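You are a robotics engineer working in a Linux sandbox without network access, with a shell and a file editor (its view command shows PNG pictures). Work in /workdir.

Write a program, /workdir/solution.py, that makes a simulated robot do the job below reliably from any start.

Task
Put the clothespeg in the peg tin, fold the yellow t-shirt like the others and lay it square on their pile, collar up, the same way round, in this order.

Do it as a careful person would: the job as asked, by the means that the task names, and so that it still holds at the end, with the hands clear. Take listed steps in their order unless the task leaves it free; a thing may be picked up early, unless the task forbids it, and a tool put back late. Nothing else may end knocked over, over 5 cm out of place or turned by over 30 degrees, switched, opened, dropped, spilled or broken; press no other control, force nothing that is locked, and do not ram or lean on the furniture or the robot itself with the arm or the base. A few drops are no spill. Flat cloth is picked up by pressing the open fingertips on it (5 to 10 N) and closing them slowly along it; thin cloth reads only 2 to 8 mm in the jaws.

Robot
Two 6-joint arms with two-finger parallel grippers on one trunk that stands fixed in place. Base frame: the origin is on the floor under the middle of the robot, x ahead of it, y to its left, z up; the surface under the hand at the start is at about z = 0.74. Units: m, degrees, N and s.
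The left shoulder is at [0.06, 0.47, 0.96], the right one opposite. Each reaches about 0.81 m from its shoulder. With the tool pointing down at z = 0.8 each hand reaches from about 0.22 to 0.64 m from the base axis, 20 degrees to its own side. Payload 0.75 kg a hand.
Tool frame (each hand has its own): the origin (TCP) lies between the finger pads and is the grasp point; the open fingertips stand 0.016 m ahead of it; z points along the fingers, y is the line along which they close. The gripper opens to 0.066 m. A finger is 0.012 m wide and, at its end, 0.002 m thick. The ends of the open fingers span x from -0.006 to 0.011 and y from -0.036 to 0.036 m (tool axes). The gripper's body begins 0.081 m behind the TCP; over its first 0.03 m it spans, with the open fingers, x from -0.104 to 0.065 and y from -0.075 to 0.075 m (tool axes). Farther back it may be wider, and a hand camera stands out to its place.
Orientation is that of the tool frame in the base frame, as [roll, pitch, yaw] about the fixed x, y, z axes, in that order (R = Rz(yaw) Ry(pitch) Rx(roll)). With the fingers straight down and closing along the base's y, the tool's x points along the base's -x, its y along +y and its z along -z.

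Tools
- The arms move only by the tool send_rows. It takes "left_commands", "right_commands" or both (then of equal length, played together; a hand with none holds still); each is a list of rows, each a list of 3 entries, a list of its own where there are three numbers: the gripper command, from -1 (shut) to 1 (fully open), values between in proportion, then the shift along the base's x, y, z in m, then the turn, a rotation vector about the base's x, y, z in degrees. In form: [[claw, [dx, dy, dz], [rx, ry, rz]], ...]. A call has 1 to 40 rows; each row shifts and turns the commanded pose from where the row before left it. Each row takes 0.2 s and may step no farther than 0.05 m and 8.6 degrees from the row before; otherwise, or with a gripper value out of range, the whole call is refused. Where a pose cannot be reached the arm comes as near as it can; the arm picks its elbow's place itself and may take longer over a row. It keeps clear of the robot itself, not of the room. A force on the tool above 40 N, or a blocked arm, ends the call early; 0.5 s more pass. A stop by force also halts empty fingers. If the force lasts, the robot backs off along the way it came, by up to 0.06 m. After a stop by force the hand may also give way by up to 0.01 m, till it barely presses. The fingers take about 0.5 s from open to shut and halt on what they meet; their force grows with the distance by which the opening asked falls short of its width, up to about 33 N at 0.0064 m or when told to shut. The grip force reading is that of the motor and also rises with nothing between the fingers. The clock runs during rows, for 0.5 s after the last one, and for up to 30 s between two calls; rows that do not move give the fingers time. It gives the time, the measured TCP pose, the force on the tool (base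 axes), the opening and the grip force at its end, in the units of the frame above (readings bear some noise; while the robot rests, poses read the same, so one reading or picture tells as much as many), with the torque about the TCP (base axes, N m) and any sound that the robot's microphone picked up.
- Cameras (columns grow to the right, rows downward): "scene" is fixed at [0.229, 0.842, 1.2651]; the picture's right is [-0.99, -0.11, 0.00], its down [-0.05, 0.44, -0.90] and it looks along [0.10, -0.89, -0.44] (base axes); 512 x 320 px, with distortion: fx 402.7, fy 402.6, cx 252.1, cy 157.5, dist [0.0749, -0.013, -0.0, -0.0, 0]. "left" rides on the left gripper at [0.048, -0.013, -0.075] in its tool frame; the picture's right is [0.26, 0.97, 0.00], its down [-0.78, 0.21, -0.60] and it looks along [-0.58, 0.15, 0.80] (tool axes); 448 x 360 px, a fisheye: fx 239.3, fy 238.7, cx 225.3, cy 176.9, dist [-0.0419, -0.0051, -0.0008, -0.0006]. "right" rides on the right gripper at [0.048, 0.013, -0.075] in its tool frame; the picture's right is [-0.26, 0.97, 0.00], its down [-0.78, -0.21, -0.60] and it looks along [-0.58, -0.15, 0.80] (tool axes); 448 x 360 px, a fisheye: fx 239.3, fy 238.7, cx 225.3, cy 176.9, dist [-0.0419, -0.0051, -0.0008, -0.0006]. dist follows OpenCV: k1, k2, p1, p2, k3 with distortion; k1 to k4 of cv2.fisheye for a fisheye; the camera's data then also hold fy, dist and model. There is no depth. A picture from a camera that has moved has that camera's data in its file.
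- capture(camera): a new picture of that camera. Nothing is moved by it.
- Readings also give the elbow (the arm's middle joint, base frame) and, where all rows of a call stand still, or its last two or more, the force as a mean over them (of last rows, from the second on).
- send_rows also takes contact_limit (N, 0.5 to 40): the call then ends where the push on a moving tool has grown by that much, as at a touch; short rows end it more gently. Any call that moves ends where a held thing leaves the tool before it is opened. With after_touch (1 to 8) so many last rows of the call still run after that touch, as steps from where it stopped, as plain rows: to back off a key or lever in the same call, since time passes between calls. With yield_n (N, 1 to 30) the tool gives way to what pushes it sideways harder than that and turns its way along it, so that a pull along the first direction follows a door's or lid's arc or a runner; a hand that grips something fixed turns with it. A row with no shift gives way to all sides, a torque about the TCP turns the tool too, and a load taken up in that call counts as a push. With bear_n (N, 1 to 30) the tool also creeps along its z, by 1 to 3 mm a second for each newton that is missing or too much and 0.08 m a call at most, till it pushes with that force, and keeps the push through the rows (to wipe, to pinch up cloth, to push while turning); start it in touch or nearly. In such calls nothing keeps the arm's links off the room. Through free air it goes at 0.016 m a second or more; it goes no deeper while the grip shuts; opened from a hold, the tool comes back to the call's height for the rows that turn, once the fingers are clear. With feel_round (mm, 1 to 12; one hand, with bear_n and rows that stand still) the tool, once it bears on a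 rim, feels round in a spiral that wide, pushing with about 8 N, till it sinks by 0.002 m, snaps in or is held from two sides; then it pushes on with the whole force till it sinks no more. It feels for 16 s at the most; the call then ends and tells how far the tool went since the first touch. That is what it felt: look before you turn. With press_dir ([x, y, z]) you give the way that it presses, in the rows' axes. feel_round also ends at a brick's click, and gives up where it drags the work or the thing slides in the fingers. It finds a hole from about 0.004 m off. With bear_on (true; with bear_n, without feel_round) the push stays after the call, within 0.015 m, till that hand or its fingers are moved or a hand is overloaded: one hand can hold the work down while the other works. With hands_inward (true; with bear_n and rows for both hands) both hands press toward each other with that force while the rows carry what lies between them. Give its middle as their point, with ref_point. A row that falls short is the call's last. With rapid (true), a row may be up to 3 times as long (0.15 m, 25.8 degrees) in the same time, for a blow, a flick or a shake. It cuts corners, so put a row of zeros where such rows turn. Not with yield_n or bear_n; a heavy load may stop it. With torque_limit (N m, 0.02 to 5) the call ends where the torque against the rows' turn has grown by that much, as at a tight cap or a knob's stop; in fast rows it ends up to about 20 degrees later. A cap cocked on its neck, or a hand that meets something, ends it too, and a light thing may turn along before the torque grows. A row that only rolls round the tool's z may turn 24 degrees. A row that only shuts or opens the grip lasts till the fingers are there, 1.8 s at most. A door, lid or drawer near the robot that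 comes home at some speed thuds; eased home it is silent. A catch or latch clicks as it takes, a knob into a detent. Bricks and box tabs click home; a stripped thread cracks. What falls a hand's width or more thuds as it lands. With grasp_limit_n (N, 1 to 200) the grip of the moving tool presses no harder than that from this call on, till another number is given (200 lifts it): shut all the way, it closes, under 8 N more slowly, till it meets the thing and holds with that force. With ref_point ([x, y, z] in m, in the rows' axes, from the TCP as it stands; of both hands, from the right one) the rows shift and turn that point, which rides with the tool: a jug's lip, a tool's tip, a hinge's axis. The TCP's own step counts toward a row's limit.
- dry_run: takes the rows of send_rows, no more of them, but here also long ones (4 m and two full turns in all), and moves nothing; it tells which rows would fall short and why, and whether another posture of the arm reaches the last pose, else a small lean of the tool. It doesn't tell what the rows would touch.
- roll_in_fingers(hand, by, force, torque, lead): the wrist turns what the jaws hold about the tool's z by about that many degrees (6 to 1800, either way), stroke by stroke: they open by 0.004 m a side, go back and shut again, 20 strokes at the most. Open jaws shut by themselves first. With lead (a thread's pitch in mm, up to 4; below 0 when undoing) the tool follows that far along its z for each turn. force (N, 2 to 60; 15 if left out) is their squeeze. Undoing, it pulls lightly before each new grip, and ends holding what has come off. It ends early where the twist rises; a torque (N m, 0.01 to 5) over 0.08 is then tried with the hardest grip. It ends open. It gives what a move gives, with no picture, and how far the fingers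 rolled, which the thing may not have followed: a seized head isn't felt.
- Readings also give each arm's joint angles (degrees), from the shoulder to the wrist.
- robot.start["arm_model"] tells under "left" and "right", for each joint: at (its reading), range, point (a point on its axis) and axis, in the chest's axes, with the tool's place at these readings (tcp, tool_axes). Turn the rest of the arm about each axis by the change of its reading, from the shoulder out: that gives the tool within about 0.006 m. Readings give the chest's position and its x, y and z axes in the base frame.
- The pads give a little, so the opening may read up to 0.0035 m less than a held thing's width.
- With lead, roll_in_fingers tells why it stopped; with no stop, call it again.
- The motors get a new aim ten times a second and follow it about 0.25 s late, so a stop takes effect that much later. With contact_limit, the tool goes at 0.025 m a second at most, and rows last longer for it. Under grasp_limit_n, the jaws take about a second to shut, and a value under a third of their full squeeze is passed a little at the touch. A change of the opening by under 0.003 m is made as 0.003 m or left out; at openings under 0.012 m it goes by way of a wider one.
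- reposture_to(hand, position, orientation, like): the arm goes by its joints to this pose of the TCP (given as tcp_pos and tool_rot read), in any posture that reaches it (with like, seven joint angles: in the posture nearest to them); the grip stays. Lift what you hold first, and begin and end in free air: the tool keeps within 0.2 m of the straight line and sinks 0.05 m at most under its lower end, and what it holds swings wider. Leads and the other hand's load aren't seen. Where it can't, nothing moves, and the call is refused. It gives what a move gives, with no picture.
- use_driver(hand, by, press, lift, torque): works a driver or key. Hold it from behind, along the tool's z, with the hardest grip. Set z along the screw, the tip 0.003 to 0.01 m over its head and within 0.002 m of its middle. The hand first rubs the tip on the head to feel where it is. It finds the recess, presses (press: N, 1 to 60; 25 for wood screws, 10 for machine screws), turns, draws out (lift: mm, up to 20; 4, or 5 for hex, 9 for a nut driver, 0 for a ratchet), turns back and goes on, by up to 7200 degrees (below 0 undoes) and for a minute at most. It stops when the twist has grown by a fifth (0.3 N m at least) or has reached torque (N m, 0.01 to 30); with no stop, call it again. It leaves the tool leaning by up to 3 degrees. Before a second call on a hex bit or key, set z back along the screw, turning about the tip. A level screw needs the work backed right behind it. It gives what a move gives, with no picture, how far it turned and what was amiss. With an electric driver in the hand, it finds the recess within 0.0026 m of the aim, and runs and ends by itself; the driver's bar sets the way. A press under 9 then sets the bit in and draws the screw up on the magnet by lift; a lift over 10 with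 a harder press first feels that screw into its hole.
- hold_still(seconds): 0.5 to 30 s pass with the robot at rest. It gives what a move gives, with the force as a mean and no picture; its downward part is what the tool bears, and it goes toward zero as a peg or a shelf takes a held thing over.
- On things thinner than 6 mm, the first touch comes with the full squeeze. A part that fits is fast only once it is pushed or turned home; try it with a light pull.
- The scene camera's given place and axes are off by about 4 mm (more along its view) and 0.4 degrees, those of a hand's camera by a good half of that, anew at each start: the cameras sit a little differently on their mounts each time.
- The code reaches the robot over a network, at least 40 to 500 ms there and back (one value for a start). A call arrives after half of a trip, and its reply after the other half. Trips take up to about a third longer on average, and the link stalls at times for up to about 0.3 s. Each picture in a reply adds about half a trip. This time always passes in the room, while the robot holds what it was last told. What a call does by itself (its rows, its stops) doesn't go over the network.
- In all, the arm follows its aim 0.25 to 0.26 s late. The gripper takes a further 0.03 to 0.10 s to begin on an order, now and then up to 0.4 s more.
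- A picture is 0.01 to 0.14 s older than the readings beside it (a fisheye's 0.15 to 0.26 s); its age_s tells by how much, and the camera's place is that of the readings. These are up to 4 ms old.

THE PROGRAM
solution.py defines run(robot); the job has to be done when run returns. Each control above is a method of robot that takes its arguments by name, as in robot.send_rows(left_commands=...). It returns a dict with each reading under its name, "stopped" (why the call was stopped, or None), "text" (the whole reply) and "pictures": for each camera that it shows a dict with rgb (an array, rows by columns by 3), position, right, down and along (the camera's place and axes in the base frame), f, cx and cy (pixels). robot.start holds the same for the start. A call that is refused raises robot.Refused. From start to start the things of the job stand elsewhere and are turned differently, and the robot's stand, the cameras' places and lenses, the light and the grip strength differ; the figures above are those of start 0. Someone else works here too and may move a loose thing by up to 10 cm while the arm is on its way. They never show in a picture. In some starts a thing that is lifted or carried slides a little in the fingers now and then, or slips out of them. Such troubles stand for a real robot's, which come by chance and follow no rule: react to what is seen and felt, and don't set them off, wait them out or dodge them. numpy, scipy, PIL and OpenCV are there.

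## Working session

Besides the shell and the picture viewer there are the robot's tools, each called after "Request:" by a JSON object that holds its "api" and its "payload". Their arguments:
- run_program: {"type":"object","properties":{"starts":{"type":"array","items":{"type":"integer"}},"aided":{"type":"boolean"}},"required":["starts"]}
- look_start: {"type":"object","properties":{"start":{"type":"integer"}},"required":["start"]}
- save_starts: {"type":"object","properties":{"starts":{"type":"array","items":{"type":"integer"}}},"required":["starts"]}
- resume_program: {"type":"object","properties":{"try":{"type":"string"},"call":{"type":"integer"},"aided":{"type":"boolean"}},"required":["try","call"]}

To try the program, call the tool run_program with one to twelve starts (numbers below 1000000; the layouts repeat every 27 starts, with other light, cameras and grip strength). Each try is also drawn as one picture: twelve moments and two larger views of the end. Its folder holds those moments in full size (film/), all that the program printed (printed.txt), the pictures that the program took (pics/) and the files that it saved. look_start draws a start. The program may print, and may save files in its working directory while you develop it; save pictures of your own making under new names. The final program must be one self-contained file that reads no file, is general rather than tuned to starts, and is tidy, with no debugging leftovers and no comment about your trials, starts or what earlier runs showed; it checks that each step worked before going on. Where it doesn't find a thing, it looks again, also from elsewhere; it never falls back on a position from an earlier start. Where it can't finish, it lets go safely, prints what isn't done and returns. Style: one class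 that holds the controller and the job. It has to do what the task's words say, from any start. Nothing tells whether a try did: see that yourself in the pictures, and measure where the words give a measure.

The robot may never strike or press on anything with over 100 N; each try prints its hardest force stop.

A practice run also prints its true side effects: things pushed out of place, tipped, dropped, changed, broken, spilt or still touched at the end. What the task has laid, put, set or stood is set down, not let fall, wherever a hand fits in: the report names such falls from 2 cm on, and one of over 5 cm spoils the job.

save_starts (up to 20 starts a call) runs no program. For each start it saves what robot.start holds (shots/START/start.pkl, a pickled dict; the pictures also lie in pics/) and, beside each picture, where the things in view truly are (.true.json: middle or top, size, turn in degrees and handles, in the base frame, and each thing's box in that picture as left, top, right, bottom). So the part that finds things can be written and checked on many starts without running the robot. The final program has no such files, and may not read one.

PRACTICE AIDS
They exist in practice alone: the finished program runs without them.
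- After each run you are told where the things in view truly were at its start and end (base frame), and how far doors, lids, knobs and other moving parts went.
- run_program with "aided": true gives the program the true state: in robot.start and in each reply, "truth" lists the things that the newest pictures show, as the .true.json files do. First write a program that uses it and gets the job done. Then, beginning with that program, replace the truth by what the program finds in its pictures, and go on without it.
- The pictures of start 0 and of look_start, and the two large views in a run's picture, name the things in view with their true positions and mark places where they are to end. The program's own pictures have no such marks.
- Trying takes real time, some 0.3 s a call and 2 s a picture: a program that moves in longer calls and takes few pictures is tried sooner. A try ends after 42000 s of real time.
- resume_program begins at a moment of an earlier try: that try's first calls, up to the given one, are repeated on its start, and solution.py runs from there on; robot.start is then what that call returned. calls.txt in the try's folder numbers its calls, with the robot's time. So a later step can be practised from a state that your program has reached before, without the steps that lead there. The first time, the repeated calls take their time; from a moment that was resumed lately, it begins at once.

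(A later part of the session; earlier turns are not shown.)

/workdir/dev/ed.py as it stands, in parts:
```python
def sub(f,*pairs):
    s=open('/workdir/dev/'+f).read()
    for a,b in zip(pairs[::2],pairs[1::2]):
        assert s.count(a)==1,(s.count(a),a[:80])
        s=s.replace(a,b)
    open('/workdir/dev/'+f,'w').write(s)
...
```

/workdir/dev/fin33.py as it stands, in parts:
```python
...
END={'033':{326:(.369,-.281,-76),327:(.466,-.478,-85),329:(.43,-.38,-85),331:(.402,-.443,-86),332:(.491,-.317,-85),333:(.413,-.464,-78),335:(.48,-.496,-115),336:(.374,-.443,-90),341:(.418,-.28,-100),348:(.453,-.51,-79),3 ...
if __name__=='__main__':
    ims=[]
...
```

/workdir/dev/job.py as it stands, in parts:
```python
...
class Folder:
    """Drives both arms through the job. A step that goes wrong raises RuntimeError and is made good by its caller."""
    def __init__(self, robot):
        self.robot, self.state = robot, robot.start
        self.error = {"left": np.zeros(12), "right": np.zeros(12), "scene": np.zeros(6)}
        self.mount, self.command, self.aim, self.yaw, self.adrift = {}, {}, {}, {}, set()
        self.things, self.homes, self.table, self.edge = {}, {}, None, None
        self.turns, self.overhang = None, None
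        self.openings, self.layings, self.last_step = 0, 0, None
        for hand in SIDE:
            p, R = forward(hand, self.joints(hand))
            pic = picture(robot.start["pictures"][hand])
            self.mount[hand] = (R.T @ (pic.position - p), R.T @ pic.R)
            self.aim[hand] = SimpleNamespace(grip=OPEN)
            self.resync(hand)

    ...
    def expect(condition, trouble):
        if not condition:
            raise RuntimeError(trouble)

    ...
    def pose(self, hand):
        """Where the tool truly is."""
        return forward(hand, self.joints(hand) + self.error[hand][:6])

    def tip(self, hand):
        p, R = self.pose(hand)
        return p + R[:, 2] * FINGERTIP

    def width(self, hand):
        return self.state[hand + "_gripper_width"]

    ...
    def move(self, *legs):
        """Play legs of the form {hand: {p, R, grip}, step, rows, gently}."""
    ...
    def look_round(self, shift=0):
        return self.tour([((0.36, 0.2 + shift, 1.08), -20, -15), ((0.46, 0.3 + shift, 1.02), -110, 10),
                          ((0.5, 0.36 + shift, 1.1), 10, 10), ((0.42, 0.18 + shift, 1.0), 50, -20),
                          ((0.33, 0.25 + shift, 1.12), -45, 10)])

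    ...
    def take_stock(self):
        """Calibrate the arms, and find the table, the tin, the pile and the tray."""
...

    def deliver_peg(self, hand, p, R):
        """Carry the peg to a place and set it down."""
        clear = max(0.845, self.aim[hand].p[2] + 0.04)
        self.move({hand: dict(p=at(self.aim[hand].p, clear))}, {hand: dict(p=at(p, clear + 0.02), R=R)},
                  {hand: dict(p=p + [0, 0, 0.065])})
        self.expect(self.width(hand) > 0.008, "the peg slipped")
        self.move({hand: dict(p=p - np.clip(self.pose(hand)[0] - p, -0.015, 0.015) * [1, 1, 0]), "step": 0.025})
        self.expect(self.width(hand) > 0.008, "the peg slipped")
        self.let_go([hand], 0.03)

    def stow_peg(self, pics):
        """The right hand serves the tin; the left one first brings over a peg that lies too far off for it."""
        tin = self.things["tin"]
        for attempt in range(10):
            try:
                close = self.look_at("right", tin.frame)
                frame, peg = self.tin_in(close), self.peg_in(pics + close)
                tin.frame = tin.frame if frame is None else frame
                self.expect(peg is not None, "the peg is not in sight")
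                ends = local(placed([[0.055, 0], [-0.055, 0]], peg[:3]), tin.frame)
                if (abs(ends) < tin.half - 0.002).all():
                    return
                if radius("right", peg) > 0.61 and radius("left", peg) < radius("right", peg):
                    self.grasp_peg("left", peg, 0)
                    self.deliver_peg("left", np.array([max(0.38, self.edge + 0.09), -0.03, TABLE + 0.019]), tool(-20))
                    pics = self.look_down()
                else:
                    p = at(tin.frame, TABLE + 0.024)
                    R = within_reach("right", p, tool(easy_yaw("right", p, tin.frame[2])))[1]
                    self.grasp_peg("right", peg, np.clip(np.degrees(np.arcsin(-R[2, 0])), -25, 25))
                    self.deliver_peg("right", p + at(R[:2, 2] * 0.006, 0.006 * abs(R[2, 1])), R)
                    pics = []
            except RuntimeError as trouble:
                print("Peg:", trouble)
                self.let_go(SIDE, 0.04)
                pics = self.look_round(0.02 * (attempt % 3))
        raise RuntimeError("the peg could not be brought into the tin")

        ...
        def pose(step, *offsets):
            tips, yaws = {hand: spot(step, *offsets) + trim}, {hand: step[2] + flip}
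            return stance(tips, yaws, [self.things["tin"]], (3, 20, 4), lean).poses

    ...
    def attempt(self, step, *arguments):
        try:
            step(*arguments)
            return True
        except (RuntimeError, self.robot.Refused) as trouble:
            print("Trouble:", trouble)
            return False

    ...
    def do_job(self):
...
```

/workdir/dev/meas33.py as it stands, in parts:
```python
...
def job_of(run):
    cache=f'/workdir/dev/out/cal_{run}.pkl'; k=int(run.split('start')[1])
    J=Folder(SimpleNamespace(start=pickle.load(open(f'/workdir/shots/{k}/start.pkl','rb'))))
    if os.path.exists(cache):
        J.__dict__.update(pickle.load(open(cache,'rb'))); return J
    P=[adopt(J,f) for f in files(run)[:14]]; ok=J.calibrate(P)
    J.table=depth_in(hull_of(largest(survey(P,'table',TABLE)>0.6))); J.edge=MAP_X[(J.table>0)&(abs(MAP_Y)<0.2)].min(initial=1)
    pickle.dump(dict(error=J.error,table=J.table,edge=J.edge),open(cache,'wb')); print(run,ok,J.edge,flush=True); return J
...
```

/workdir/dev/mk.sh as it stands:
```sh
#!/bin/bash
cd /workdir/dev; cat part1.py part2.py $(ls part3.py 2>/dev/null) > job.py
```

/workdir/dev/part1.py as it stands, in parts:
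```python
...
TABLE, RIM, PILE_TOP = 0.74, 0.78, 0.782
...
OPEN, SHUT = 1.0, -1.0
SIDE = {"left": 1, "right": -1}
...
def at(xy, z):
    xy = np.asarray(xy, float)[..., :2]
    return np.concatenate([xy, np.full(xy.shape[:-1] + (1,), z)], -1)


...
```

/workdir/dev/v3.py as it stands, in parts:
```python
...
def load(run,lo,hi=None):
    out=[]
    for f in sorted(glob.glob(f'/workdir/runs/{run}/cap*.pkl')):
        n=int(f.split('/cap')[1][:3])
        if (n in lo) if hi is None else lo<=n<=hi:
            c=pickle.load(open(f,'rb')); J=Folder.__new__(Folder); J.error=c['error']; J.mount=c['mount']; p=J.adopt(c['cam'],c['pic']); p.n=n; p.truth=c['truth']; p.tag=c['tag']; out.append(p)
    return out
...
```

View /workdir/dev/out/m.png

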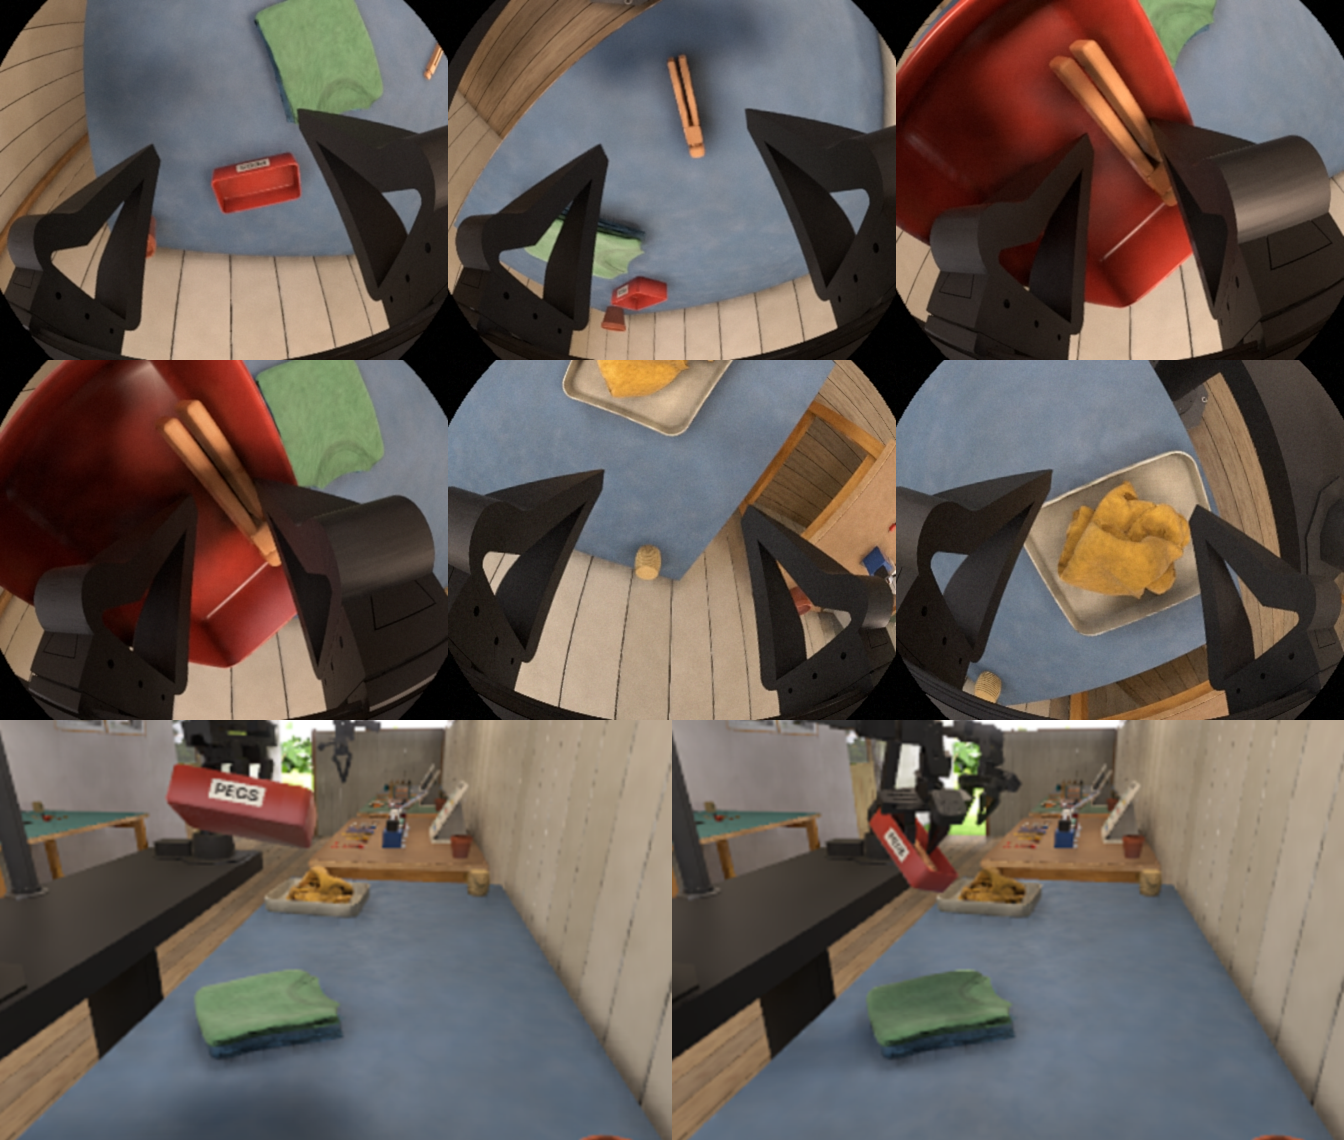

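```bash
cd /workdir/dev; python - <<'E'
from ed import *
def where(s): return [p for p in ('part1.py','part2.py','part3.py') if s in open(p).read()][0]
f=where('def deliver_peg')
sub(f,'''        self.expect(self.width(hand) > 0.008, "the peg slipped")
        self.let_go([hand], 0.03)
''','''        self.expect(self.width(hand) > 0.008, "the peg slipped")
        self.back_out(hand)

    def back_out(self, hand):
        """Open only a little and rise, lest the fingers jam in the tin; if it comes up on them, set it down again."""
        low, opening = self.aim[hand].p, np.clip(self.width(hand) + 0.009, 0.02, 0.066)
        for less in (0, 0.003, 0.005):
            self.let_go([hand], opening - less)
            self.move({hand: dict(grip=OPEN), "rows": 3})
            if self.width(hand) > 0.055:
                return
            self.move({hand: dict(p=low), "step": 0.025})
        raise RuntimeError("the fingers do not come free")
''','''                self.let_go(SIDE, 0.04)
                pics = self.look_round(''','''                for hand in SIDE:
                    self.attempt(self.back_out, hand)
                pics = self.look_round(''','p = at(tin.frame, TABLE + 0.024)','p = at(tin.frame, TABLE + 0.028)')
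E
./mk.sh; diff job.py out/job_034.py; cat > pegtest.txt <<'E'


class Trial(Folder):
    """aided: the peg's stage alone, with the readings at the release"""
    forced = False

    def let_go(self, hands, opening=0.035):
        hand = list(hands)[0]
        if self.forced and hand == "right" and self.tip(hand)[0] > 0.6:
            self.forced, opening = False, 0.05
        print("let_go", hand, "width %.4f -> %.4f" % (self.width(hand), opening), "tip", self.tip(hand).round(3),
              "lean %.0f" % np.degrees(np.arccos(-self.pose(hand)[1][2, 2])), end=" ")
        super().let_go(hands, opening)
        print("then %.4f" % self.width(hand))

    def back_out(self, hand):
        super().back_out(hand)
        print("free", hand, "%.4f" % self.width(hand))


def run(robot):
    if "truth" not in robot.start:
        return Folder(robot).do_job()
    job = Trial(robot)
    job.forced = any(abs(robot.start["left_tcp_pos"][0] - x) < 2e-5 and abs(robot.start["right_tcp_pos"][0] - y) < 2e-5
                     for x, y in FORCED)
    print("forced", job.forced, "stowed", job.attempt(lambda: job.stow_peg(job.take_stock())))
E
while pgrep -f meas33.py >/dev/null; do sleep 3; done; cat out/m35.txt | tr '\n' ';'
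python - <<'E'
s=open('fin33.py').read()
s=s.replace("if __name__","END['035']={351:(.421,-.328,-91),352:(.448,-.428,-104),354:(.466,-.492,-80),355:(.417,-.435,-85),362:(.491,-.497,-93),364:(.377,-.395,-73),366:(.428,-.327,-81),367:(.39,-.444,-81),369:(.375,-.33,-107),370:(.444,-.33,-67),373:(.428,-.245,-77)}\nif __name__")
open('fin33.py','w').write(s)
E
echo; python fin33.py 035
```

```text
1018,1029c1018
<         self.back_out(hand)
< 
<     def back_out(self, hand):
<         """Open only a little and rise, lest the fingers jam in the tin; if it comes up on them, set it down again."""
<         low, opening = self.aim[hand].p, np.clip(self.width(hand) + 0.009, 0.02, 0.066)
<         for less in (0, 0.003, 0.005):
<             self.let_go([hand], opening - less)
<             self.move({hand: dict(grip=OPEN), "rows": 3})
<             if self.width(hand) > 0.055:
<                 return
<             self.move({hand: dict(p=low), "step": 0.025})
<         raise RuntimeError("the fingers do not come free")
---
>         self.let_go([hand], 0.03)
1048c1037
<                     p = at(tin.frame, TABLE + 0.028)
---
>                     p = at(tin.frame, TABLE + 0.024)
1055,1056c1044
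<                 for hand in SIDE:
<                     self.attempt(self.back_out, hand)
---
>                 self.let_go(SIDE, 0.04)
035_start351 True 0.22000000000000008;035_start352 True 0.2680000000000001;035_start354 True 0.3280000000000002;035_start355 True 0.27200000000000013;035_start361 True 0.27600000000000013;035_start362 True 0.3240000000000002;035_start364 True 0.22000000000000008;035_start366 True 0.27600000000000013;035_start367 True 0.22000000000000008;035_start369 True 0.22000000000000008;035_start370 True 0.27200000000000013;035_start373 True 0.27200000000000013;
351 beyond [ 0.  3. -8.  5.] size diff [ 4. -3.] fill 0.91
352 beyond [  5. -16.  -1.   5.] size diff [-12.   3.] fill 0.92
354 beyond [-3. -9.  4.  1.] size diff [-12.   5.] fill 0.95
355 beyond [  9. -10. -11.   7.] size diff [-1. -4.] fill 0.93
362 beyond [12.  3.  0.  2.] size diff [15.  2.] fill 0.91
364 beyond [-6. -0. -7.  2.] size diff [-6. -5.] fill 0.92
366 beyond [-9.  4. -3.  5.] size diff [-6.  2.] fill 0.91
367 beyond [  7. -17.  -2.   2.] size diff [-10.   0.] fill 0.93
369 beyond [ -2.  -5. -11.   5.] size diff [-7. -5.] fill 0.92
370 beyond [-7.  9. -6.  4.] size diff [ 2. -1.] fill 0.92
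373 beyond [ 5. -6. -3.  4.] size diff [-1.  1.] fill 0.92
```

View /workdir/dev/out/m.png

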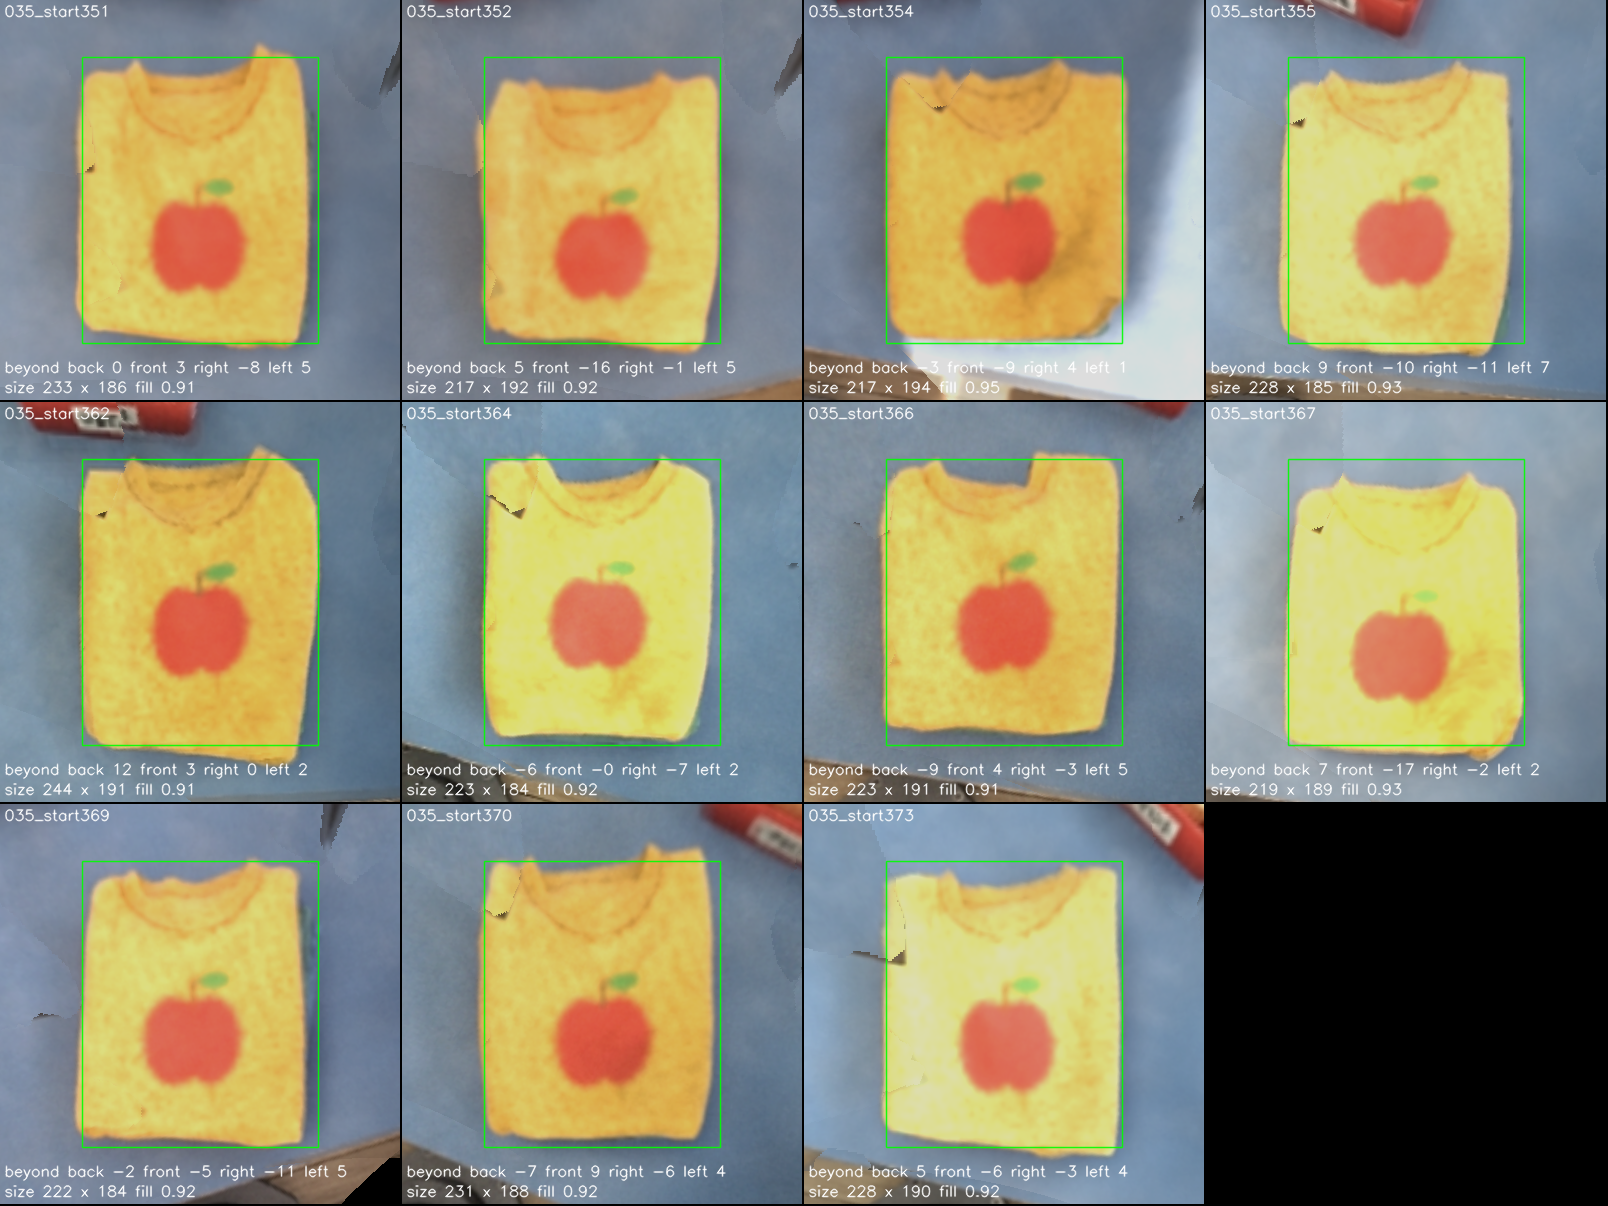

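Request:
{"api": "save_starts", "payload": {"starts": [388,379,381,415]}}

```text
shots/388: start.pkl, pics/000_scene.true.json, pics/000_right.true.json, pics/000_left.true.json
shots/379: start.pkl, pics/000_scene.true.json, pics/000_right.true.json, pics/000_left.true.json
shots/381: start.pkl, pics/000_scene.true.json, pics/000_right.true.json, pics/000_left.true.json
shots/415: start.pkl, pics/000_scene.true.json, pics/000_right.true.json, pics/000_left.true.json
```

```bash
cd /workdir/dev; grep -n "def back_out" job.py; python - <<'E'
import pickle
F=[]
for k in (388,379,381):
    s=pickle.load(open(f'/workdir/shots/{k}/start.pkl','rb')); F.append((s['left_tcp_pos'][0],s['right_tcp_pos'][0]))
print(F)
t=open('pegtest.txt').read().replace('2e-5','4e-4').replace('FORCED',repr([(float(a),float(b)) for a,b in F]))
open('../solution.py','w').write(open('job.py').read()+t)
E
cp job.py out/job_036.py; cd /workdir; python -c "import solution; print(solution.Trial)"; tail -8 solution.py
```

```text
1020:    def back_out(self, hand):
[(0.3745, 0.3297), (0.3384, 0.3379), (0.3057, 0.3351)]
<class 'solution.Trial'>

def run(robot):
    if "truth" not in robot.start:
        return Folder(robot).do_job()
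    job = Trial(robot)
    job.forced = any(abs(robot.start["left_tcp_pos"][0] - x) < 4e-4 and abs(robot.start["right_tcp_pos"][0] - y) < 4e-4
                     for x, y in [(0.3745, 0.3297), (0.3384, 0.3379), (0.3057, 0.3351)])
    print("forced", job.forced, "stowed", job.attempt(lambda: job.stow_peg(job.take_stock())))
```

Request:
{"api": "run_program", "payload": {"starts": [361,415,352,354,362,332,370,367,364,388,379,381], "aided": true}}

```text
start 361: the program ran to its end; ended at 99 s after 55 calls; force stops 0; side effects: none; picture: runs/038_start361/film.png
truly, at the start (base frame, m): clothespeg middle [0.457, 0.04, 0.748], turned -100.0 degrees; wash tin top [0.733, -0.38, 0.744], turned -68.0 degrees; yellow t-shirt middle [0.439, 0.326, 0.777], its own corners (two of the hem, then the upper outer ends) [[0.422, 0.307, 0.745], [0.434, 0.358, 0.746], [0.409, 0.412, 0.745], [0.486, 0.276, 0.745]], the middle of its top edge [0.437, 0.352, 0.813], 18% lying open; washing tray middle [0.435, 0.334, 0.76], turned -94.0 degrees; folded green t-shirt middle [0.478, -0.308, 0.771], turned -58.0 degrees; folded blue t-shirt middle [0.49, -0.312, 0.75], turned -61.0 degrees
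truly, at the end (base frame, m): clothespeg middle [0.744, -0.371, 0.752], turned -65.0 degrees; wash tin top [0.727, -0.38, 0.744], turned -66.0 degrees; yellow t-shirt middle [0.439, 0.326, 0.777], its own corners (two of the hem, then the upper outer ends) [[0.422, 0.307, 0.745], [0.434, 0.358, 0.746], [0.409, 0.412, 0.745], [0.486, 0.276, 0.745]], the middle of its top edge [0.437, 0.352, 0.813], 18% lying open; washing tray middle [0.435, 0.334, 0.76], turned -94.0 degrees; folded green t-shirt middle [0.478, -0.308, 0.771], turned -58.0 degrees; folded blue t-shirt middle [0.49, -0.312, 0.75], turned -61.0 degrees; peg tin middle [0.727, -0.38, 0.762], turned -66.0 degrees
let_go left width 0.0150 -> 0.0240 tip [ 0.382 -0.029  0.751] lean 0 then 0.0240
free left 0.0655
let_go right width 0.0150 -> 0.0240 tip [ 0.751 -0.376  0.757] lean 31 then 0.0240
free right 0.0658
forced False stowed True

start 415: the program ran to its end; ended at 96 s after 55 calls; force stops 0; side effects: none; picture: runs/038_start415/film.png
truly, at the start (base frame, m): clothespeg middle [0.457, 0.04, 0.748], turned -100.0 degrees; wash tin top [0.733, -0.38, 0.744], turned -68.0 degrees; yellow t-shirt middle [0.439, 0.326, 0.777], its own corners (two of the hem, then the upper outer ends) [[0.422, 0.307, 0.745], [0.434, 0.358, 0.746], [0.409, 0.412, 0.745], [0.486, 0.276, 0.745]], the middle of its top edge [0.437, 0.352, 0.813], 18% lying open; washing tray middle [0.435, 0.334, 0.76], turned -94.0 degrees; folded green t-shirt middle [0.478, -0.308, 0.771], turned -58.0 degrees; folded blue t-shirt middle [0.49, -0.312, 0.75], turned -61.0 degrees
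truly, at the end (base frame, m): clothespeg middle [0.744, -0.371, 0.752], turned -65.0 degrees; wash tin top [0.727, -0.38, 0.744], turned -66.0 degrees; yellow t-shirt middle [0.439, 0.326, 0.777], its own corners (two of the hem, then the upper outer ends) [[0.422, 0.307, 0.745], [0.434, 0.358, 0.746], [0.409, 0.412, 0.745], [0.486, 0.276, 0.745]], the middle of its top edge [0.437, 0.352, 0.813], 18% lying open; washing tray middle [0.435, 0.334, 0.76], turned -94.0 degrees; folded green t-shirt middle [0.478, -0.308, 0.771], turned -58.0 degrees; folded blue t-shirt middle [0.49, -0.312, 0.75], turned -61.0 degrees; peg tin middle [0.727, -0.38, 0.762], turned -66.0 degrees
let_go left width 0.0151 -> 0.0241 tip [ 0.382 -0.029  0.744] lean 0 then 0.0240
free left 0.0656
let_go right width 0.0151 -> 0.0241 tip [ 0.751 -0.382  0.756] lean 30 then 0.0240
free right 0.0659
forced False stowed True

start 352: the program ran to its end; ended at 92 s after 55 calls; force stops 0; side effects: none; picture: runs/038_start352/film.png
truly, at the start (base frame, m): clothespeg middle [0.393, 0.107, 0.748], turned -1.0 degrees; wash tin top [0.726, -0.403, 0.744], turned -92.0 degrees; yellow t-shirt middle [0.497, 0.321, 0.777], its own corners (two of the hem, then the upper outer ends) [[0.485, 0.299, 0.745], [0.486, 0.351, 0.746], [0.45, 0.399, 0.745], [0.554, 0.282, 0.745]], the middle of its top edge [0.49, 0.346, 0.813], 18% lying open; washing tray middle [0.492, 0.328, 0.76], turned -82.0 degrees
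truly, at the end (base frame, m): clothespeg middle [0.732, -0.405, 0.752], turned 88.0 degrees; wash tin top [0.718, -0.403, 0.744], turned -92.0 degrees; yellow t-shirt middle [0.497, 0.321, 0.777], its own corners (two of the hem, then the upper outer ends) [[0.485, 0.299, 0.745], [0.486, 0.351, 0.746], [0.45, 0.399, 0.745], [0.554, 0.282, 0.745]], the middle of its top edge [0.49, 0.346, 0.813], 18% lying open; folded green t-shirt middle [0.457, -0.416, 0.771], turned -116.0 degrees; folded blue t-shirt middle [0.461, -0.422, 0.75], turned -118.0 degrees; washing tray middle [0.492, 0.328, 0.76], turned -82.0 degrees; peg tin middle [0.718, -0.403, 0.762], turned -92.0 degrees
let_go left width 0.0148 -> 0.0238 tip [ 0.379 -0.03   0.744] lean 1 then 0.0238
free left 0.0660
let_go right width 0.0150 -> 0.0240 tip [ 0.736 -0.401  0.753] lean 24 then 0.0240
free right 0.0656
forced False stowed True

start 354: the program ran to its end; ended at 94 s after 55 calls; force stops 0; side effects: none; picture: runs/038_start354/film.png
truly, at the start (base frame, m): clothespeg middle [0.438, 0.059, 0.748], turned 22.0 degrees; wash tin top [0.711, -0.341, 0.744], turned -73.0 degrees; yellow t-shirt middle [0.555, 0.271, 0.777], its own corners (two of the hem, then the upper outer ends) [[0.538, 0.251, 0.745], [0.549, 0.302, 0.746], [0.524, 0.356, 0.745], [0.603, 0.222, 0.745]], the middle of its top edge [0.552, 0.297, 0.813], 18% lying open; washing tray middle [0.551, 0.279, 0.76], turned -93.0 degrees; folded green t-shirt middle [0.466, -0.482, 0.771], turned -87.0 degrees
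truly, at the end (base frame, m): clothespeg middle [0.724, -0.339, 0.752], turned -71.0 degrees; wash tin top [0.711, -0.341, 0.744], turned -73.0 degrees; yellow t-shirt middle [0.555, 0.271, 0.777], its own corners (two of the hem, then the upper outer ends) [[0.538, 0.251, 0.745], [0.549, 0.302, 0.746], [0.524, 0.356, 0.745], [0.603, 0.222, 0.745]], the middle of its top edge [0.552, 0.297, 0.813], 18% lying open; folded green t-shirt middle [0.466, -0.482, 0.771], turned -87.0 degrees; folded blue t-shirt middle [0.478, -0.488, 0.75], turned -90.0 degrees; peg tin middle [0.711, -0.341, 0.762], turned -73.0 degrees; washing tray middle [0.551, 0.279, 0.76], turned -93.0 degrees
let_go left width 0.0148 -> 0.0238 tip [ 0.418 -0.029  0.745] lean 6 then 0.0239
free left 0.0659
let_go right width 0.0150 -> 0.0240 tip [ 0.729 -0.347  0.755] lean 25 then 0.0239
free right 0.0659
forced False stowed True

start 362: the program ran to its end; ended at 92 s after 55 calls; force stops 0; side effects: none; picture: runs/038_start362/film.png
truly, at the start (base frame, m): clothespeg middle [0.442, 0.042, 0.748], turned 144.0 degrees; yellow t-shirt middle [0.547, 0.285, 0.777], its own corners (two of the hem, then the upper outer ends) [[0.536, 0.262, 0.745], [0.534, 0.315, 0.746], [0.496, 0.361, 0.745], [0.606, 0.25, 0.745]], the middle of its top edge [0.539, 0.31, 0.813], 18% lying open; washing tray middle [0.542, 0.292, 0.76], turned -79.0 degrees; folded green t-shirt middle [0.477, -0.485, 0.771], turned -98.0 degrees; folded blue t-shirt middle [0.485, -0.5, 0.75], turned -101.0 degrees
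truly, at the end (base frame, m): clothespeg middle [0.724, -0.428, 0.752], turned -99.0 degrees; wash tin top [0.713, -0.427, 0.744], turned -98.0 degrees; yellow t-shirt middle [0.547, 0.285, 0.777], its own corners (two of the hem, then the upper outer ends) [[0.536, 0.262, 0.745], [0.534, 0.315, 0.746], [0.496, 0.361, 0.745], [0.606, 0.25, 0.745]], the middle of its top edge [0.539, 0.31, 0.813], 18% lying open; folded green t-shirt middle [0.477, -0.485, 0.771], turned -98.0 degrees; folded blue t-shirt middle [0.485, -0.5, 0.75], turned -101.0 degrees; peg tin middle [0.713, -0.427, 0.762], turned -98.0 degrees; washing tray middle [0.542, 0.292, 0.76], turned -79.0 degrees
let_go left width 0.0149 -> 0.0239 tip [ 0.414 -0.032  0.751] lean 6 then 0.0239
free left 0.0659
let_go right width 0.0149 -> 0.0239 tip [ 0.73  -0.427  0.752] lean 21 then 0.0239
free right 0.0659
forced False stowed True

start 332: the program ran to its end; ended at 110 s after 55 calls; force stops 0; side effects: none; picture: runs/038_start332/film.png
truly, at the start (base frame, m): clothespeg middle [0.511, 0.195, 0.748], turned -59.0 degrees; wash tin top [0.742, -0.307, 0.744], turned -69.0 degrees; yellow t-shirt middle [0.579, 0.42, 0.777], its own corners (two of the hem, then the upper outer ends) [[0.57, 0.396, 0.745], [0.563, 0.448, 0.746], [0.522, 0.49, 0.745], [0.641, 0.389, 0.745]], the middle of its top edge [0.568, 0.444, 0.813], 18% lying open; washing tray middle [0.573, 0.426, 0.76], turned -74.0 degrees
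truly, at the end (base frame, m): clothespeg middle [0.768, -0.291, 0.752], turned -65.0 degrees; wash tin top [0.742, -0.306, 0.744], turned -67.0 degrees; yellow t-shirt middle [0.579, 0.42, 0.777], its own corners (two of the hem, then the upper outer ends) [[0.57, 0.396, 0.745], [0.563, 0.448, 0.746], [0.522, 0.49, 0.745], [0.641, 0.389, 0.745]], the middle of its top edge [0.568, 0.444, 0.813], 18% lying open; folded green t-shirt middle [0.512, -0.324, 0.771], turned -91.0 degrees; folded blue t-shirt middle [0.523, -0.333, 0.75], turned -94.0 degrees; washing tray middle [0.573, 0.426, 0.76], turned -74.0 degrees; peg tin middle [0.742, -0.306, 0.762], turned -67.0 degrees
let_go left width 0.0150 -> 0.0240 tip [ 0.472 -0.036  0.75 ] lean 17 then 0.0238
free left 0.0660
let_go right width 0.0148 -> 0.0238 tip [ 0.778 -0.295  0.772] lean 49 then 0.0237
free right 0.0660
forced False stowed True

start 370: the program ran to its end; ended at 100 s after 55 calls; force stops 0; side effects: none; picture: runs/038_start370/film.png
truly, at the start (base frame, m): clothespeg middle [0.391, 0.093, 0.748], turned -67.0 degrees; wash tin top [0.686, -0.432, 0.744], turned -94.0 degrees; yellow t-shirt middle [0.465, 0.314, 0.777], its own corners (two of the hem, then the upper outer ends) [[0.449, 0.293, 0.745], [0.458, 0.345, 0.746], [0.431, 0.398, 0.745], [0.515, 0.267, 0.745]], the middle of its top edge [0.462, 0.34, 0.813], 18% lying open; washing tray middle [0.461, 0.321, 0.76], turned -91.0 degrees; folded green t-shirt middle [0.432, -0.345, 0.771], turned -74.0 degrees; folded blue t-shirt middle [0.445, -0.344, 0.75], turned -77.0 degrees
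truly, at the end (base frame, m): clothespeg middle [0.697, -0.433, 0.752], turned 85.0 degrees; wash tin top [0.686, -0.432, 0.744], turned -94.0 degrees; yellow t-shirt middle [0.465, 0.314, 0.777], its own corners (two of the hem, then the upper outer ends) [[0.449, 0.293, 0.745], [0.458, 0.345, 0.746], [0.431, 0.398, 0.745], [0.515, 0.267, 0.745]], the middle of its top edge [0.462, 0.34, 0.813], 18% lying open; folded green t-shirt middle [0.432, -0.345, 0.771], turned -74.0 degrees; washing tray middle [0.461, 0.321, 0.76], turned -91.0 degrees; folded blue t-shirt middle [0.445, -0.344, 0.75], turned -77.0 degrees; peg tin middle [0.686, -0.432, 0.762], turned -94.0 degrees
let_go left width 0.0149 -> 0.0239 tip [ 0.379 -0.03   0.745] lean 0 then 0.0238
free left 0.0660
let_go right width 0.0149 -> 0.0239 tip [ 0.706 -0.422  0.751] lean 15 then 0.0238
free right 0.0660
forced False stowed True

start 367: the program ran to its end; ended at 65 s after 36 calls; force stops 0; side effects: none; picture: runs/038_start367/film.png
truly, at the start (base frame, m): clothespeg middle [0.345, 0.0, 0.748], turned 116.0 degrees; wash tin top [0.687, -0.381, 0.744], turned -107.0 degrees; yellow t-shirt middle [0.447, 0.271, 0.777], its own corners (two of the hem, then the upper outer ends) [[0.427, 0.255, 0.745], [0.447, 0.303, 0.746], [0.433, 0.361, 0.745], [0.485, 0.214, 0.745]], the middle of its top edge [0.449, 0.298, 0.813], 18% lying open; washing tray middle [0.445, 0.28, 0.76], turned -104.0 degrees; folded green t-shirt middle [0.408, -0.451, 0.771], turned -77.0 degrees; folded blue t-shirt middle [0.421, -0.45, 0.75], turned -80.0 degrees
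truly, at the end (base frame, m): clothespeg middle [0.705, -0.377, 0.752], turned 72.0 degrees; wash tin top [0.687, -0.381, 0.744], turned -107.0 degrees; yellow t-shirt middle [0.447, 0.271, 0.777], its own corners (two of the hem, then the upper outer ends) [[0.427, 0.255, 0.745], [0.447, 0.303, 0.746], [0.433, 0.361, 0.745], [0.485, 0.214, 0.745]], the middle of its top edge [0.449, 0.298, 0.813], 18% lying open; folded green t-shirt middle [0.408, -0.451, 0.771], turned -77.0 degrees; folded blue t-shirt middle [0.421, -0.45, 0.75], turned -80.0 degrees; washing tray middle [0.445, 0.28, 0.76], turned -104.0 degrees; peg tin middle [0.687, -0.381, 0.762], turned -107.0 degrees
let_go right width 0.0147 -> 0.0237 tip [ 0.7   -0.387  0.753] lean 14 then 0.0237
free right 0.0658
forced False stowed True

start 364: the program ran to its end; ended at 93 s after 55 calls; force stops 0; side effects: none; picture: runs/038_start364/film.png
truly, at the start (base frame, m): clothespeg middle [0.33, 0.165, 0.748], turned 141.0 degrees; yellow t-shirt middle [0.435, 0.387, 0.777], its own corners (two of the hem, then the upper outer ends) [[0.422, 0.364, 0.745], [0.423, 0.417, 0.746], [0.387, 0.464, 0.745], [0.492, 0.348, 0.745]], the middle of its top edge [0.427, 0.412, 0.813], 18% lying open; washing tray middle [0.429, 0.394, 0.76], turned -82.0 degrees
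truly, at the end (base frame, m): clothespeg middle [0.648, -0.264, 0.752], turned 114.0 degrees; wash tin top [0.646, -0.266, 0.744], turned -66.0 degrees; yellow t-shirt middle [0.435, 0.387, 0.777], its own corners (two of the hem, then the upper outer ends) [[0.422, 0.364, 0.745], [0.423, 0.417, 0.746], [0.387, 0.464, 0.745], [0.492, 0.348, 0.745]], the middle of its top edge [0.427, 0.412, 0.813], 18% lying open; folded green t-shirt middle [0.388, -0.406, 0.771], turned -86.0 degrees; washing tray middle [0.429, 0.394, 0.76], turned -82.0 degrees; folded blue t-shirt middle [0.402, -0.411, 0.75], turned -89.0 degrees; peg tin middle [0.646, -0.266, 0.762], turned -66.0 degrees
let_go left width 0.0148 -> 0.0238 tip [ 0.383 -0.032  0.745] lean 1 then 0.0240
free left 0.0656
let_go right width 0.0148 -> 0.0238 tip [ 0.653 -0.256  0.752] lean 10 then 0.0240
free right 0.0656
forced False stowed True

start 388: the program ran to its end; ended at 732 s after 333 calls; force stops 0; side effects: wash tin is still touched; picture: runs/038_start388/film.png
truly, at the start (base frame, m): clothespeg middle [0.457, 0.04, 0.748], turned -100.0 degrees; wash tin top [0.733, -0.38, 0.744], turned -68.0 degrees; yellow t-shirt middle [0.439, 0.326, 0.777], its own corners (two of the hem, then the upper outer ends) [[0.422, 0.307, 0.745], [0.434, 0.358, 0.746], [0.409, 0.412, 0.745], [0.486, 0.276, 0.745]], the middle of its top edge [0.437, 0.352, 0.813], 18% lying open; washing tray middle [0.435, 0.334, 0.76], turned -94.0 degrees; folded green t-shirt middle [0.478, -0.308, 0.771], turned -58.0 degrees; folded blue t-shirt middle [0.49, -0.312, 0.75], turned -61.0 degrees
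truly, at the end (base frame, m): clothespeg middle [0.343, -0.226, 1.088], turned 60.0 degrees; wash tin top [0.36, -0.258, 1.1], turned 60.0 degrees; yellow t-shirt middle [0.439, 0.326, 0.777], its own corners (two of the hem, then the upper outer ends) [[0.422, 0.307, 0.745], [0.434, 0.358, 0.746], [0.409, 0.412, 0.745], [0.486, 0.276, 0.745]], the middle of its top edge [0.437, 0.352, 0.813], 18% lying open; peg tin middle [0.354, -0.251, 1.116], turned 60.0 degrees; folded green t-shirt middle [0.476, -0.307, 0.771], turned -58.0 degrees; washing tray middle [0.435, 0.334, 0.76], turned -94.0 degrees; folded blue t-shirt middle [0.49, -0.312, 0.75], turned -61.0 degrees
ight
let_go left width 0.0660 -> 0.0660 tip [0.334 0.25  1.105] lean 9 then 0.0660
free left 0.0660
let_go right width 0.0250 -> 0.0340 tip [ 0.471 -0.689  1.034] lean 2 then 0.0250
let_go right width 0.0250 -> 0.0310 tip [ 0.473 -0.69   1.031] lean 2 then 0.0250
let_go right width 0.0251 -> 0.0290 tip [ 0.475 -0.69   1.032] lean 2 then 0.0250
Trouble: the fingers do not come free
Peg: the peg is not in sight
let_go left width 0.0660 -> 0.0660 tip [0.334 0.271 1.106] lean 9 then 0.0660
free left 0.0660
let_go right width 0.0251 -> 0.0341 tip [ 0.473 -0.688  1.032] lean 2 then 0.0251
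let_go right width 0.0252 -> 0.0311 tip [ 0.476 -0.689  1.032] lean 2 then 0.0252
let_go right width 0.0252 -> 0.0291 tip [ 0.475 -0.69   1.03 ] lean 2 then 0.0252
Trouble: the fingers do not come free
Peg: the peg is not in sight
let_go left width 0.0660 -> 0.0660 tip [0.334 0.29  1.108] lean 9 then 0.0660
free left 0.0660
let_go right width 0.0253 -> 0.0343 tip [ 0.471 -0.687  1.034] lean 2 then 0.0253
let_go right width 0.0253 -> 0.0313 tip [ 0.474 -0.688  1.032] lean 3 then 0.0253
let_go right width 0.0254 -> 0.0293 tip [ 0.475 -0.689  1.033] lean 2 then 0.0253
Trouble: the fingers do not come free
Peg: the peg is not in sight
let_go left width 0.0660 -> 0.0660 tip [0.335 0.251 1.108] lean 8 then 0.0660
free left 0.0660
let_go right width 0.0254 -> 0.0344 tip [ 0.474 -0.689  1.031] lean 2 then 0.0254
let_go right width 0.0254 -> 0.0314 tip [ 0.475 -0.691  1.032] lean 2 then 0.0254
let_go right width 0.0254 -> 0.0294 tip [ 0.475 -0.691  1.032] lean 2 then 0.0254
Trouble: the fingers do not come free
Peg: the peg is not in sight
let_go left width 0.0660 -> 0.0660 tip [0.334 0.271 1.109] lean 9 then 0.0660
free left 0.0660
let_go right width 0.0256 -> 0.0346 tip [ 0.473 -0.691  1.032] lean 3 then 0.0256
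let_go right width 0.0256 -> 0.0316 tip [ 0.475 -0.693  1.032] lean 3 then 0.0256
let_go right width 0.0256 -> 0.0296 tip [ 0.475 -0.693  1.03 ] lean 2 then 0.0256
Trouble: the fingers do not come free
Peg: the peg is not in sight
let_go left width 0.0660 -> 0.0660 tip [0.334 0.293 1.11 ] lean 9 then 0.0660
free left 0.0660
let_go right width 0.0257 -> 0.0347 tip [ 0.476 -0.693  1.031] lean 2 then 0.0257
let_go right width 0.0257 -> 0.0317 tip [ 0.475 -0.691  1.032] lean 3 then 0.0257
let_go right width 0.0258 -> 0.0297 tip [ 0.475 -0.692  1.032] lean 2 then 0.0257
Trouble: the fingers do not come free
Trouble: the peg could not be brought into the tin
forced True stowed False

start 379: the program ran to its end; ended at 224 s after 114 calls; force stops 0; side effects: none; picture: runs/038_start379/film.png
truly, at the start (base frame, m): clothespeg middle [0.393, 0.107, 0.748], turned -1.0 degrees; yellow t-shirt middle [0.497, 0.321, 0.777], its own corners (two of the hem, then the upper outer ends) [[0.485, 0.299, 0.745], [0.486, 0.351, 0.746], [0.45, 0.399, 0.745], [0.554, 0.282, 0.745]], the middle of its top edge [0.49, 0.346, 0.813], 18% lying open; washing tray middle [0.492, 0.328, 0.76], turned -82.0 degrees; folded green t-shirt middle [0.457, -0.416, 0.771], turned -116.0 degrees; folded blue t-shirt middle [0.461, -0.422, 0.75], turned -118.0 degrees
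truly, at the end (base frame, m): clothespeg middle [0.743, -0.408, 0.752], turned 87.0 degrees; wash tin top [0.719, -0.402, 0.744], turned -92.0 degrees; yellow t-shirt middle [0.497, 0.321, 0.777], its own corners (two of the hem, then the upper outer ends) [[0.485, 0.299, 0.745], [0.486, 0.351, 0.746], [0.45, 0.399, 0.745], [0.554, 0.282, 0.745]], the middle of its top edge [0.49, 0.346, 0.813], 18% lying open; folded green t-shirt middle [0.457, -0.416, 0.771], turned -116.0 degrees; folded blue t-shirt middle [0.461, -0.422, 0.75], turned -118.0 degrees; washing tray middle [0.492, 0.328, 0.76], turned -82.0 degrees; peg tin middle [0.719, -0.402, 0.762], turned -92.0 degrees
Peg: the grasp missed the peg
let_go left width 0.0000 -> 0.0200 tip [0.392 0.112 0.741] lean 1 then 0.0200
free left 0.0657
let_go right width 0.0661 -> 0.0660 tip [ 0.341 -0.421  1.028] lean 1 then 0.0661
free right 0.0661
Peg: the grasp missed the peg
let_go left width 0.0657 -> 0.0660 tip [0.34  0.418 1.025] lean 1 then 0.0657
free left 0.0657
let_go right width 0.0000 -> 0.0200 tip [0.384 0.052 0.754] lean 6 then 0.0200
free right 0.0657
let_go left width 0.0149 -> 0.0239 tip [ 0.379 -0.032  0.742] lean 1 then 0.0238
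free left 0.0661
let_go right width 0.0148 -> 0.0500 tip [ 0.738 -0.401  0.754] lean 25 then 0.0376
let_go right width 0.0376 -> 0.0208 tip [ 0.737 -0.4    0.755] lean 24 then 0.0205
free right 0.0661
forced True stowed True

start 381: the program ran to its end; ended at 128 s after 58 calls; force stops 0; side effects: none; picture: runs/038_start381/film.png
truly, at the start (base frame, m): clothespeg middle [0.438, 0.059, 0.748], turned 22.0 degrees; wash tin top [0.711, -0.341, 0.744], turned -73.0 degrees; yellow t-shirt middle [0.555, 0.271, 0.777], its own corners (two of the hem, then the upper outer ends) [[0.538, 0.251, 0.745], [0.549, 0.302, 0.746], [0.524, 0.356, 0.745], [0.603, 0.222, 0.745]], the middle of its top edge [0.552, 0.297, 0.813], 18% lying open; washing tray middle [0.551, 0.279, 0.76], turned -93.0 degrees
truly, at the end (base frame, m): clothespeg middle [0.72, -0.341, 0.752], turned -72.0 degrees; wash tin top [0.707, -0.341, 0.744], turned -73.0 degrees; yellow t-shirt middle [0.555, 0.271, 0.777], its own corners (two of the hem, then the upper outer ends) [[0.538, 0.251, 0.745], [0.549, 0.302, 0.746], [0.524, 0.356, 0.745], [0.603, 0.222, 0.745]], the middle of its top edge [0.552, 0.297, 0.813], 18% lying open; folded green t-shirt middle [0.466, -0.482, 0.771], turned -87.0 degrees; folded blue t-shirt middle [0.478, -0.488, 0.75], turned -90.0 degrees; peg tin middle [0.707, -0.341, 0.762], turned -73.0 degrees; washing tray middle [0.551, 0.279, 0.76], turned -93.0 degrees
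let_go left width 0.0149 -> 0.0239 tip [ 0.42  -0.031  0.745] lean 6 then 0.0238
free left 0.0660
let_go right width 0.0149 -> 0.0500 tip [ 0.729 -0.344  0.753] lean 24 then 0.0376
let_go right width 0.0376 -> 0.0209 tip [ 0.729 -0.344  0.755] lean 25 then 0.0211
free right 0.0660
forced True stowed True
```

```bash
cd /workdir; cp dev/job.py solution.py; head -14 runs/038_start388/printed.txt; ls runs/038_start388/pics | grep right.png | head -16 | tr '\n' ' '; sed -n 44,62p runs/038_start388/calls.txt | tr '\n' ';'
```

```text
let_go left width 0.0150 -> 0.0240 tip [ 0.38  -0.027  0.746] lean 0 then 0.0240
free left 0.0660
let_go right width 0.0150 -> 0.0500 tip [ 0.752 -0.378  0.755] lean 30 then 0.0346
let_go right width 0.0344 -> 0.0210 tip [ 0.752 -0.375  0.757] lean 30 then 0.0215
let_go right width 0.0227 -> 0.0190 tip [ 0.754 -0.375  0.755] lean 31 then 0.0197
Peg: the fingers do not come free
let_go left width 0.0660 -> 0.0660 tip [0.339 0.419 1.026] lean 1 then 0.0660
free left 0.0660
let_go right width 0.0244 -> 0.0334 tip [ 0.752 -0.374  0.755] lean 31 then 0.0244
let_go right width 0.0245 -> 0.0304 tip [ 0.754 -0.373  0.754] lean 31 then 0.0245
let_go right width 0.0245 -> 0.0284 tip [ 0.75  -0.373  0.754] lean 31 then 0.0245
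Trouble: the fingers do not come free
Peg: the peg is not in sight
let_go left width 0.0660 -> 0.0660 tip [0.336 0.269 1.105] lean 9 then 0.0660
000_right.png 008_right.png 011_right.png 015_right.png 018_right.png 022_right.png 026_right.png 028_right.png 042_right.png 045_right.png 048_right.png 050_right.png 053_right.png 090_right.png 094_right.png 097_right.png 44 76.3 s send_rows;45 76.3 s capture;46 79.2 s send_rows;47 81.2 s send_rows;48 84.6 s send_rows;49 85.8 s send_rows;50 91.8 s send_rows;51 97.8 s send_rows;52 99.2 s send_rows;53 101.2 s send_rows;54 108.5 s send_rows;55 110.5 s send_rows;56 112.3 s send_rows;57 118.9 s send_rows;58 120.8 s send_rows;59 122.0 s send_rows;60 123.2 s send_rows;61 129.2 s send_rows;62 136.8 s send_rows;
```

```bash
cd /workdir; cmp solution.py dev/out/job_036.py && echo "same code as the peg test, without its harness"; python -c "import solution; print(solution.run, [n for n,v in vars(solution).items() if isinstance(v,type) and v.__module__=='solution'])"; grep -nE "truth|Trial|open\(|pickle|imwrite|forced" solution.py | grep -v lies_open; diff solution.py runs/035_start361/solution.py | grep -c '^[<>]'; tail -3 solution.py
```

```text
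same code as the peg test, without its harness
<function run at 0x7f5442b4be20> ['Folder']
1243:    def reopen(self, lie):
18

def run(robot):
    Folder(robot).do_job()
```

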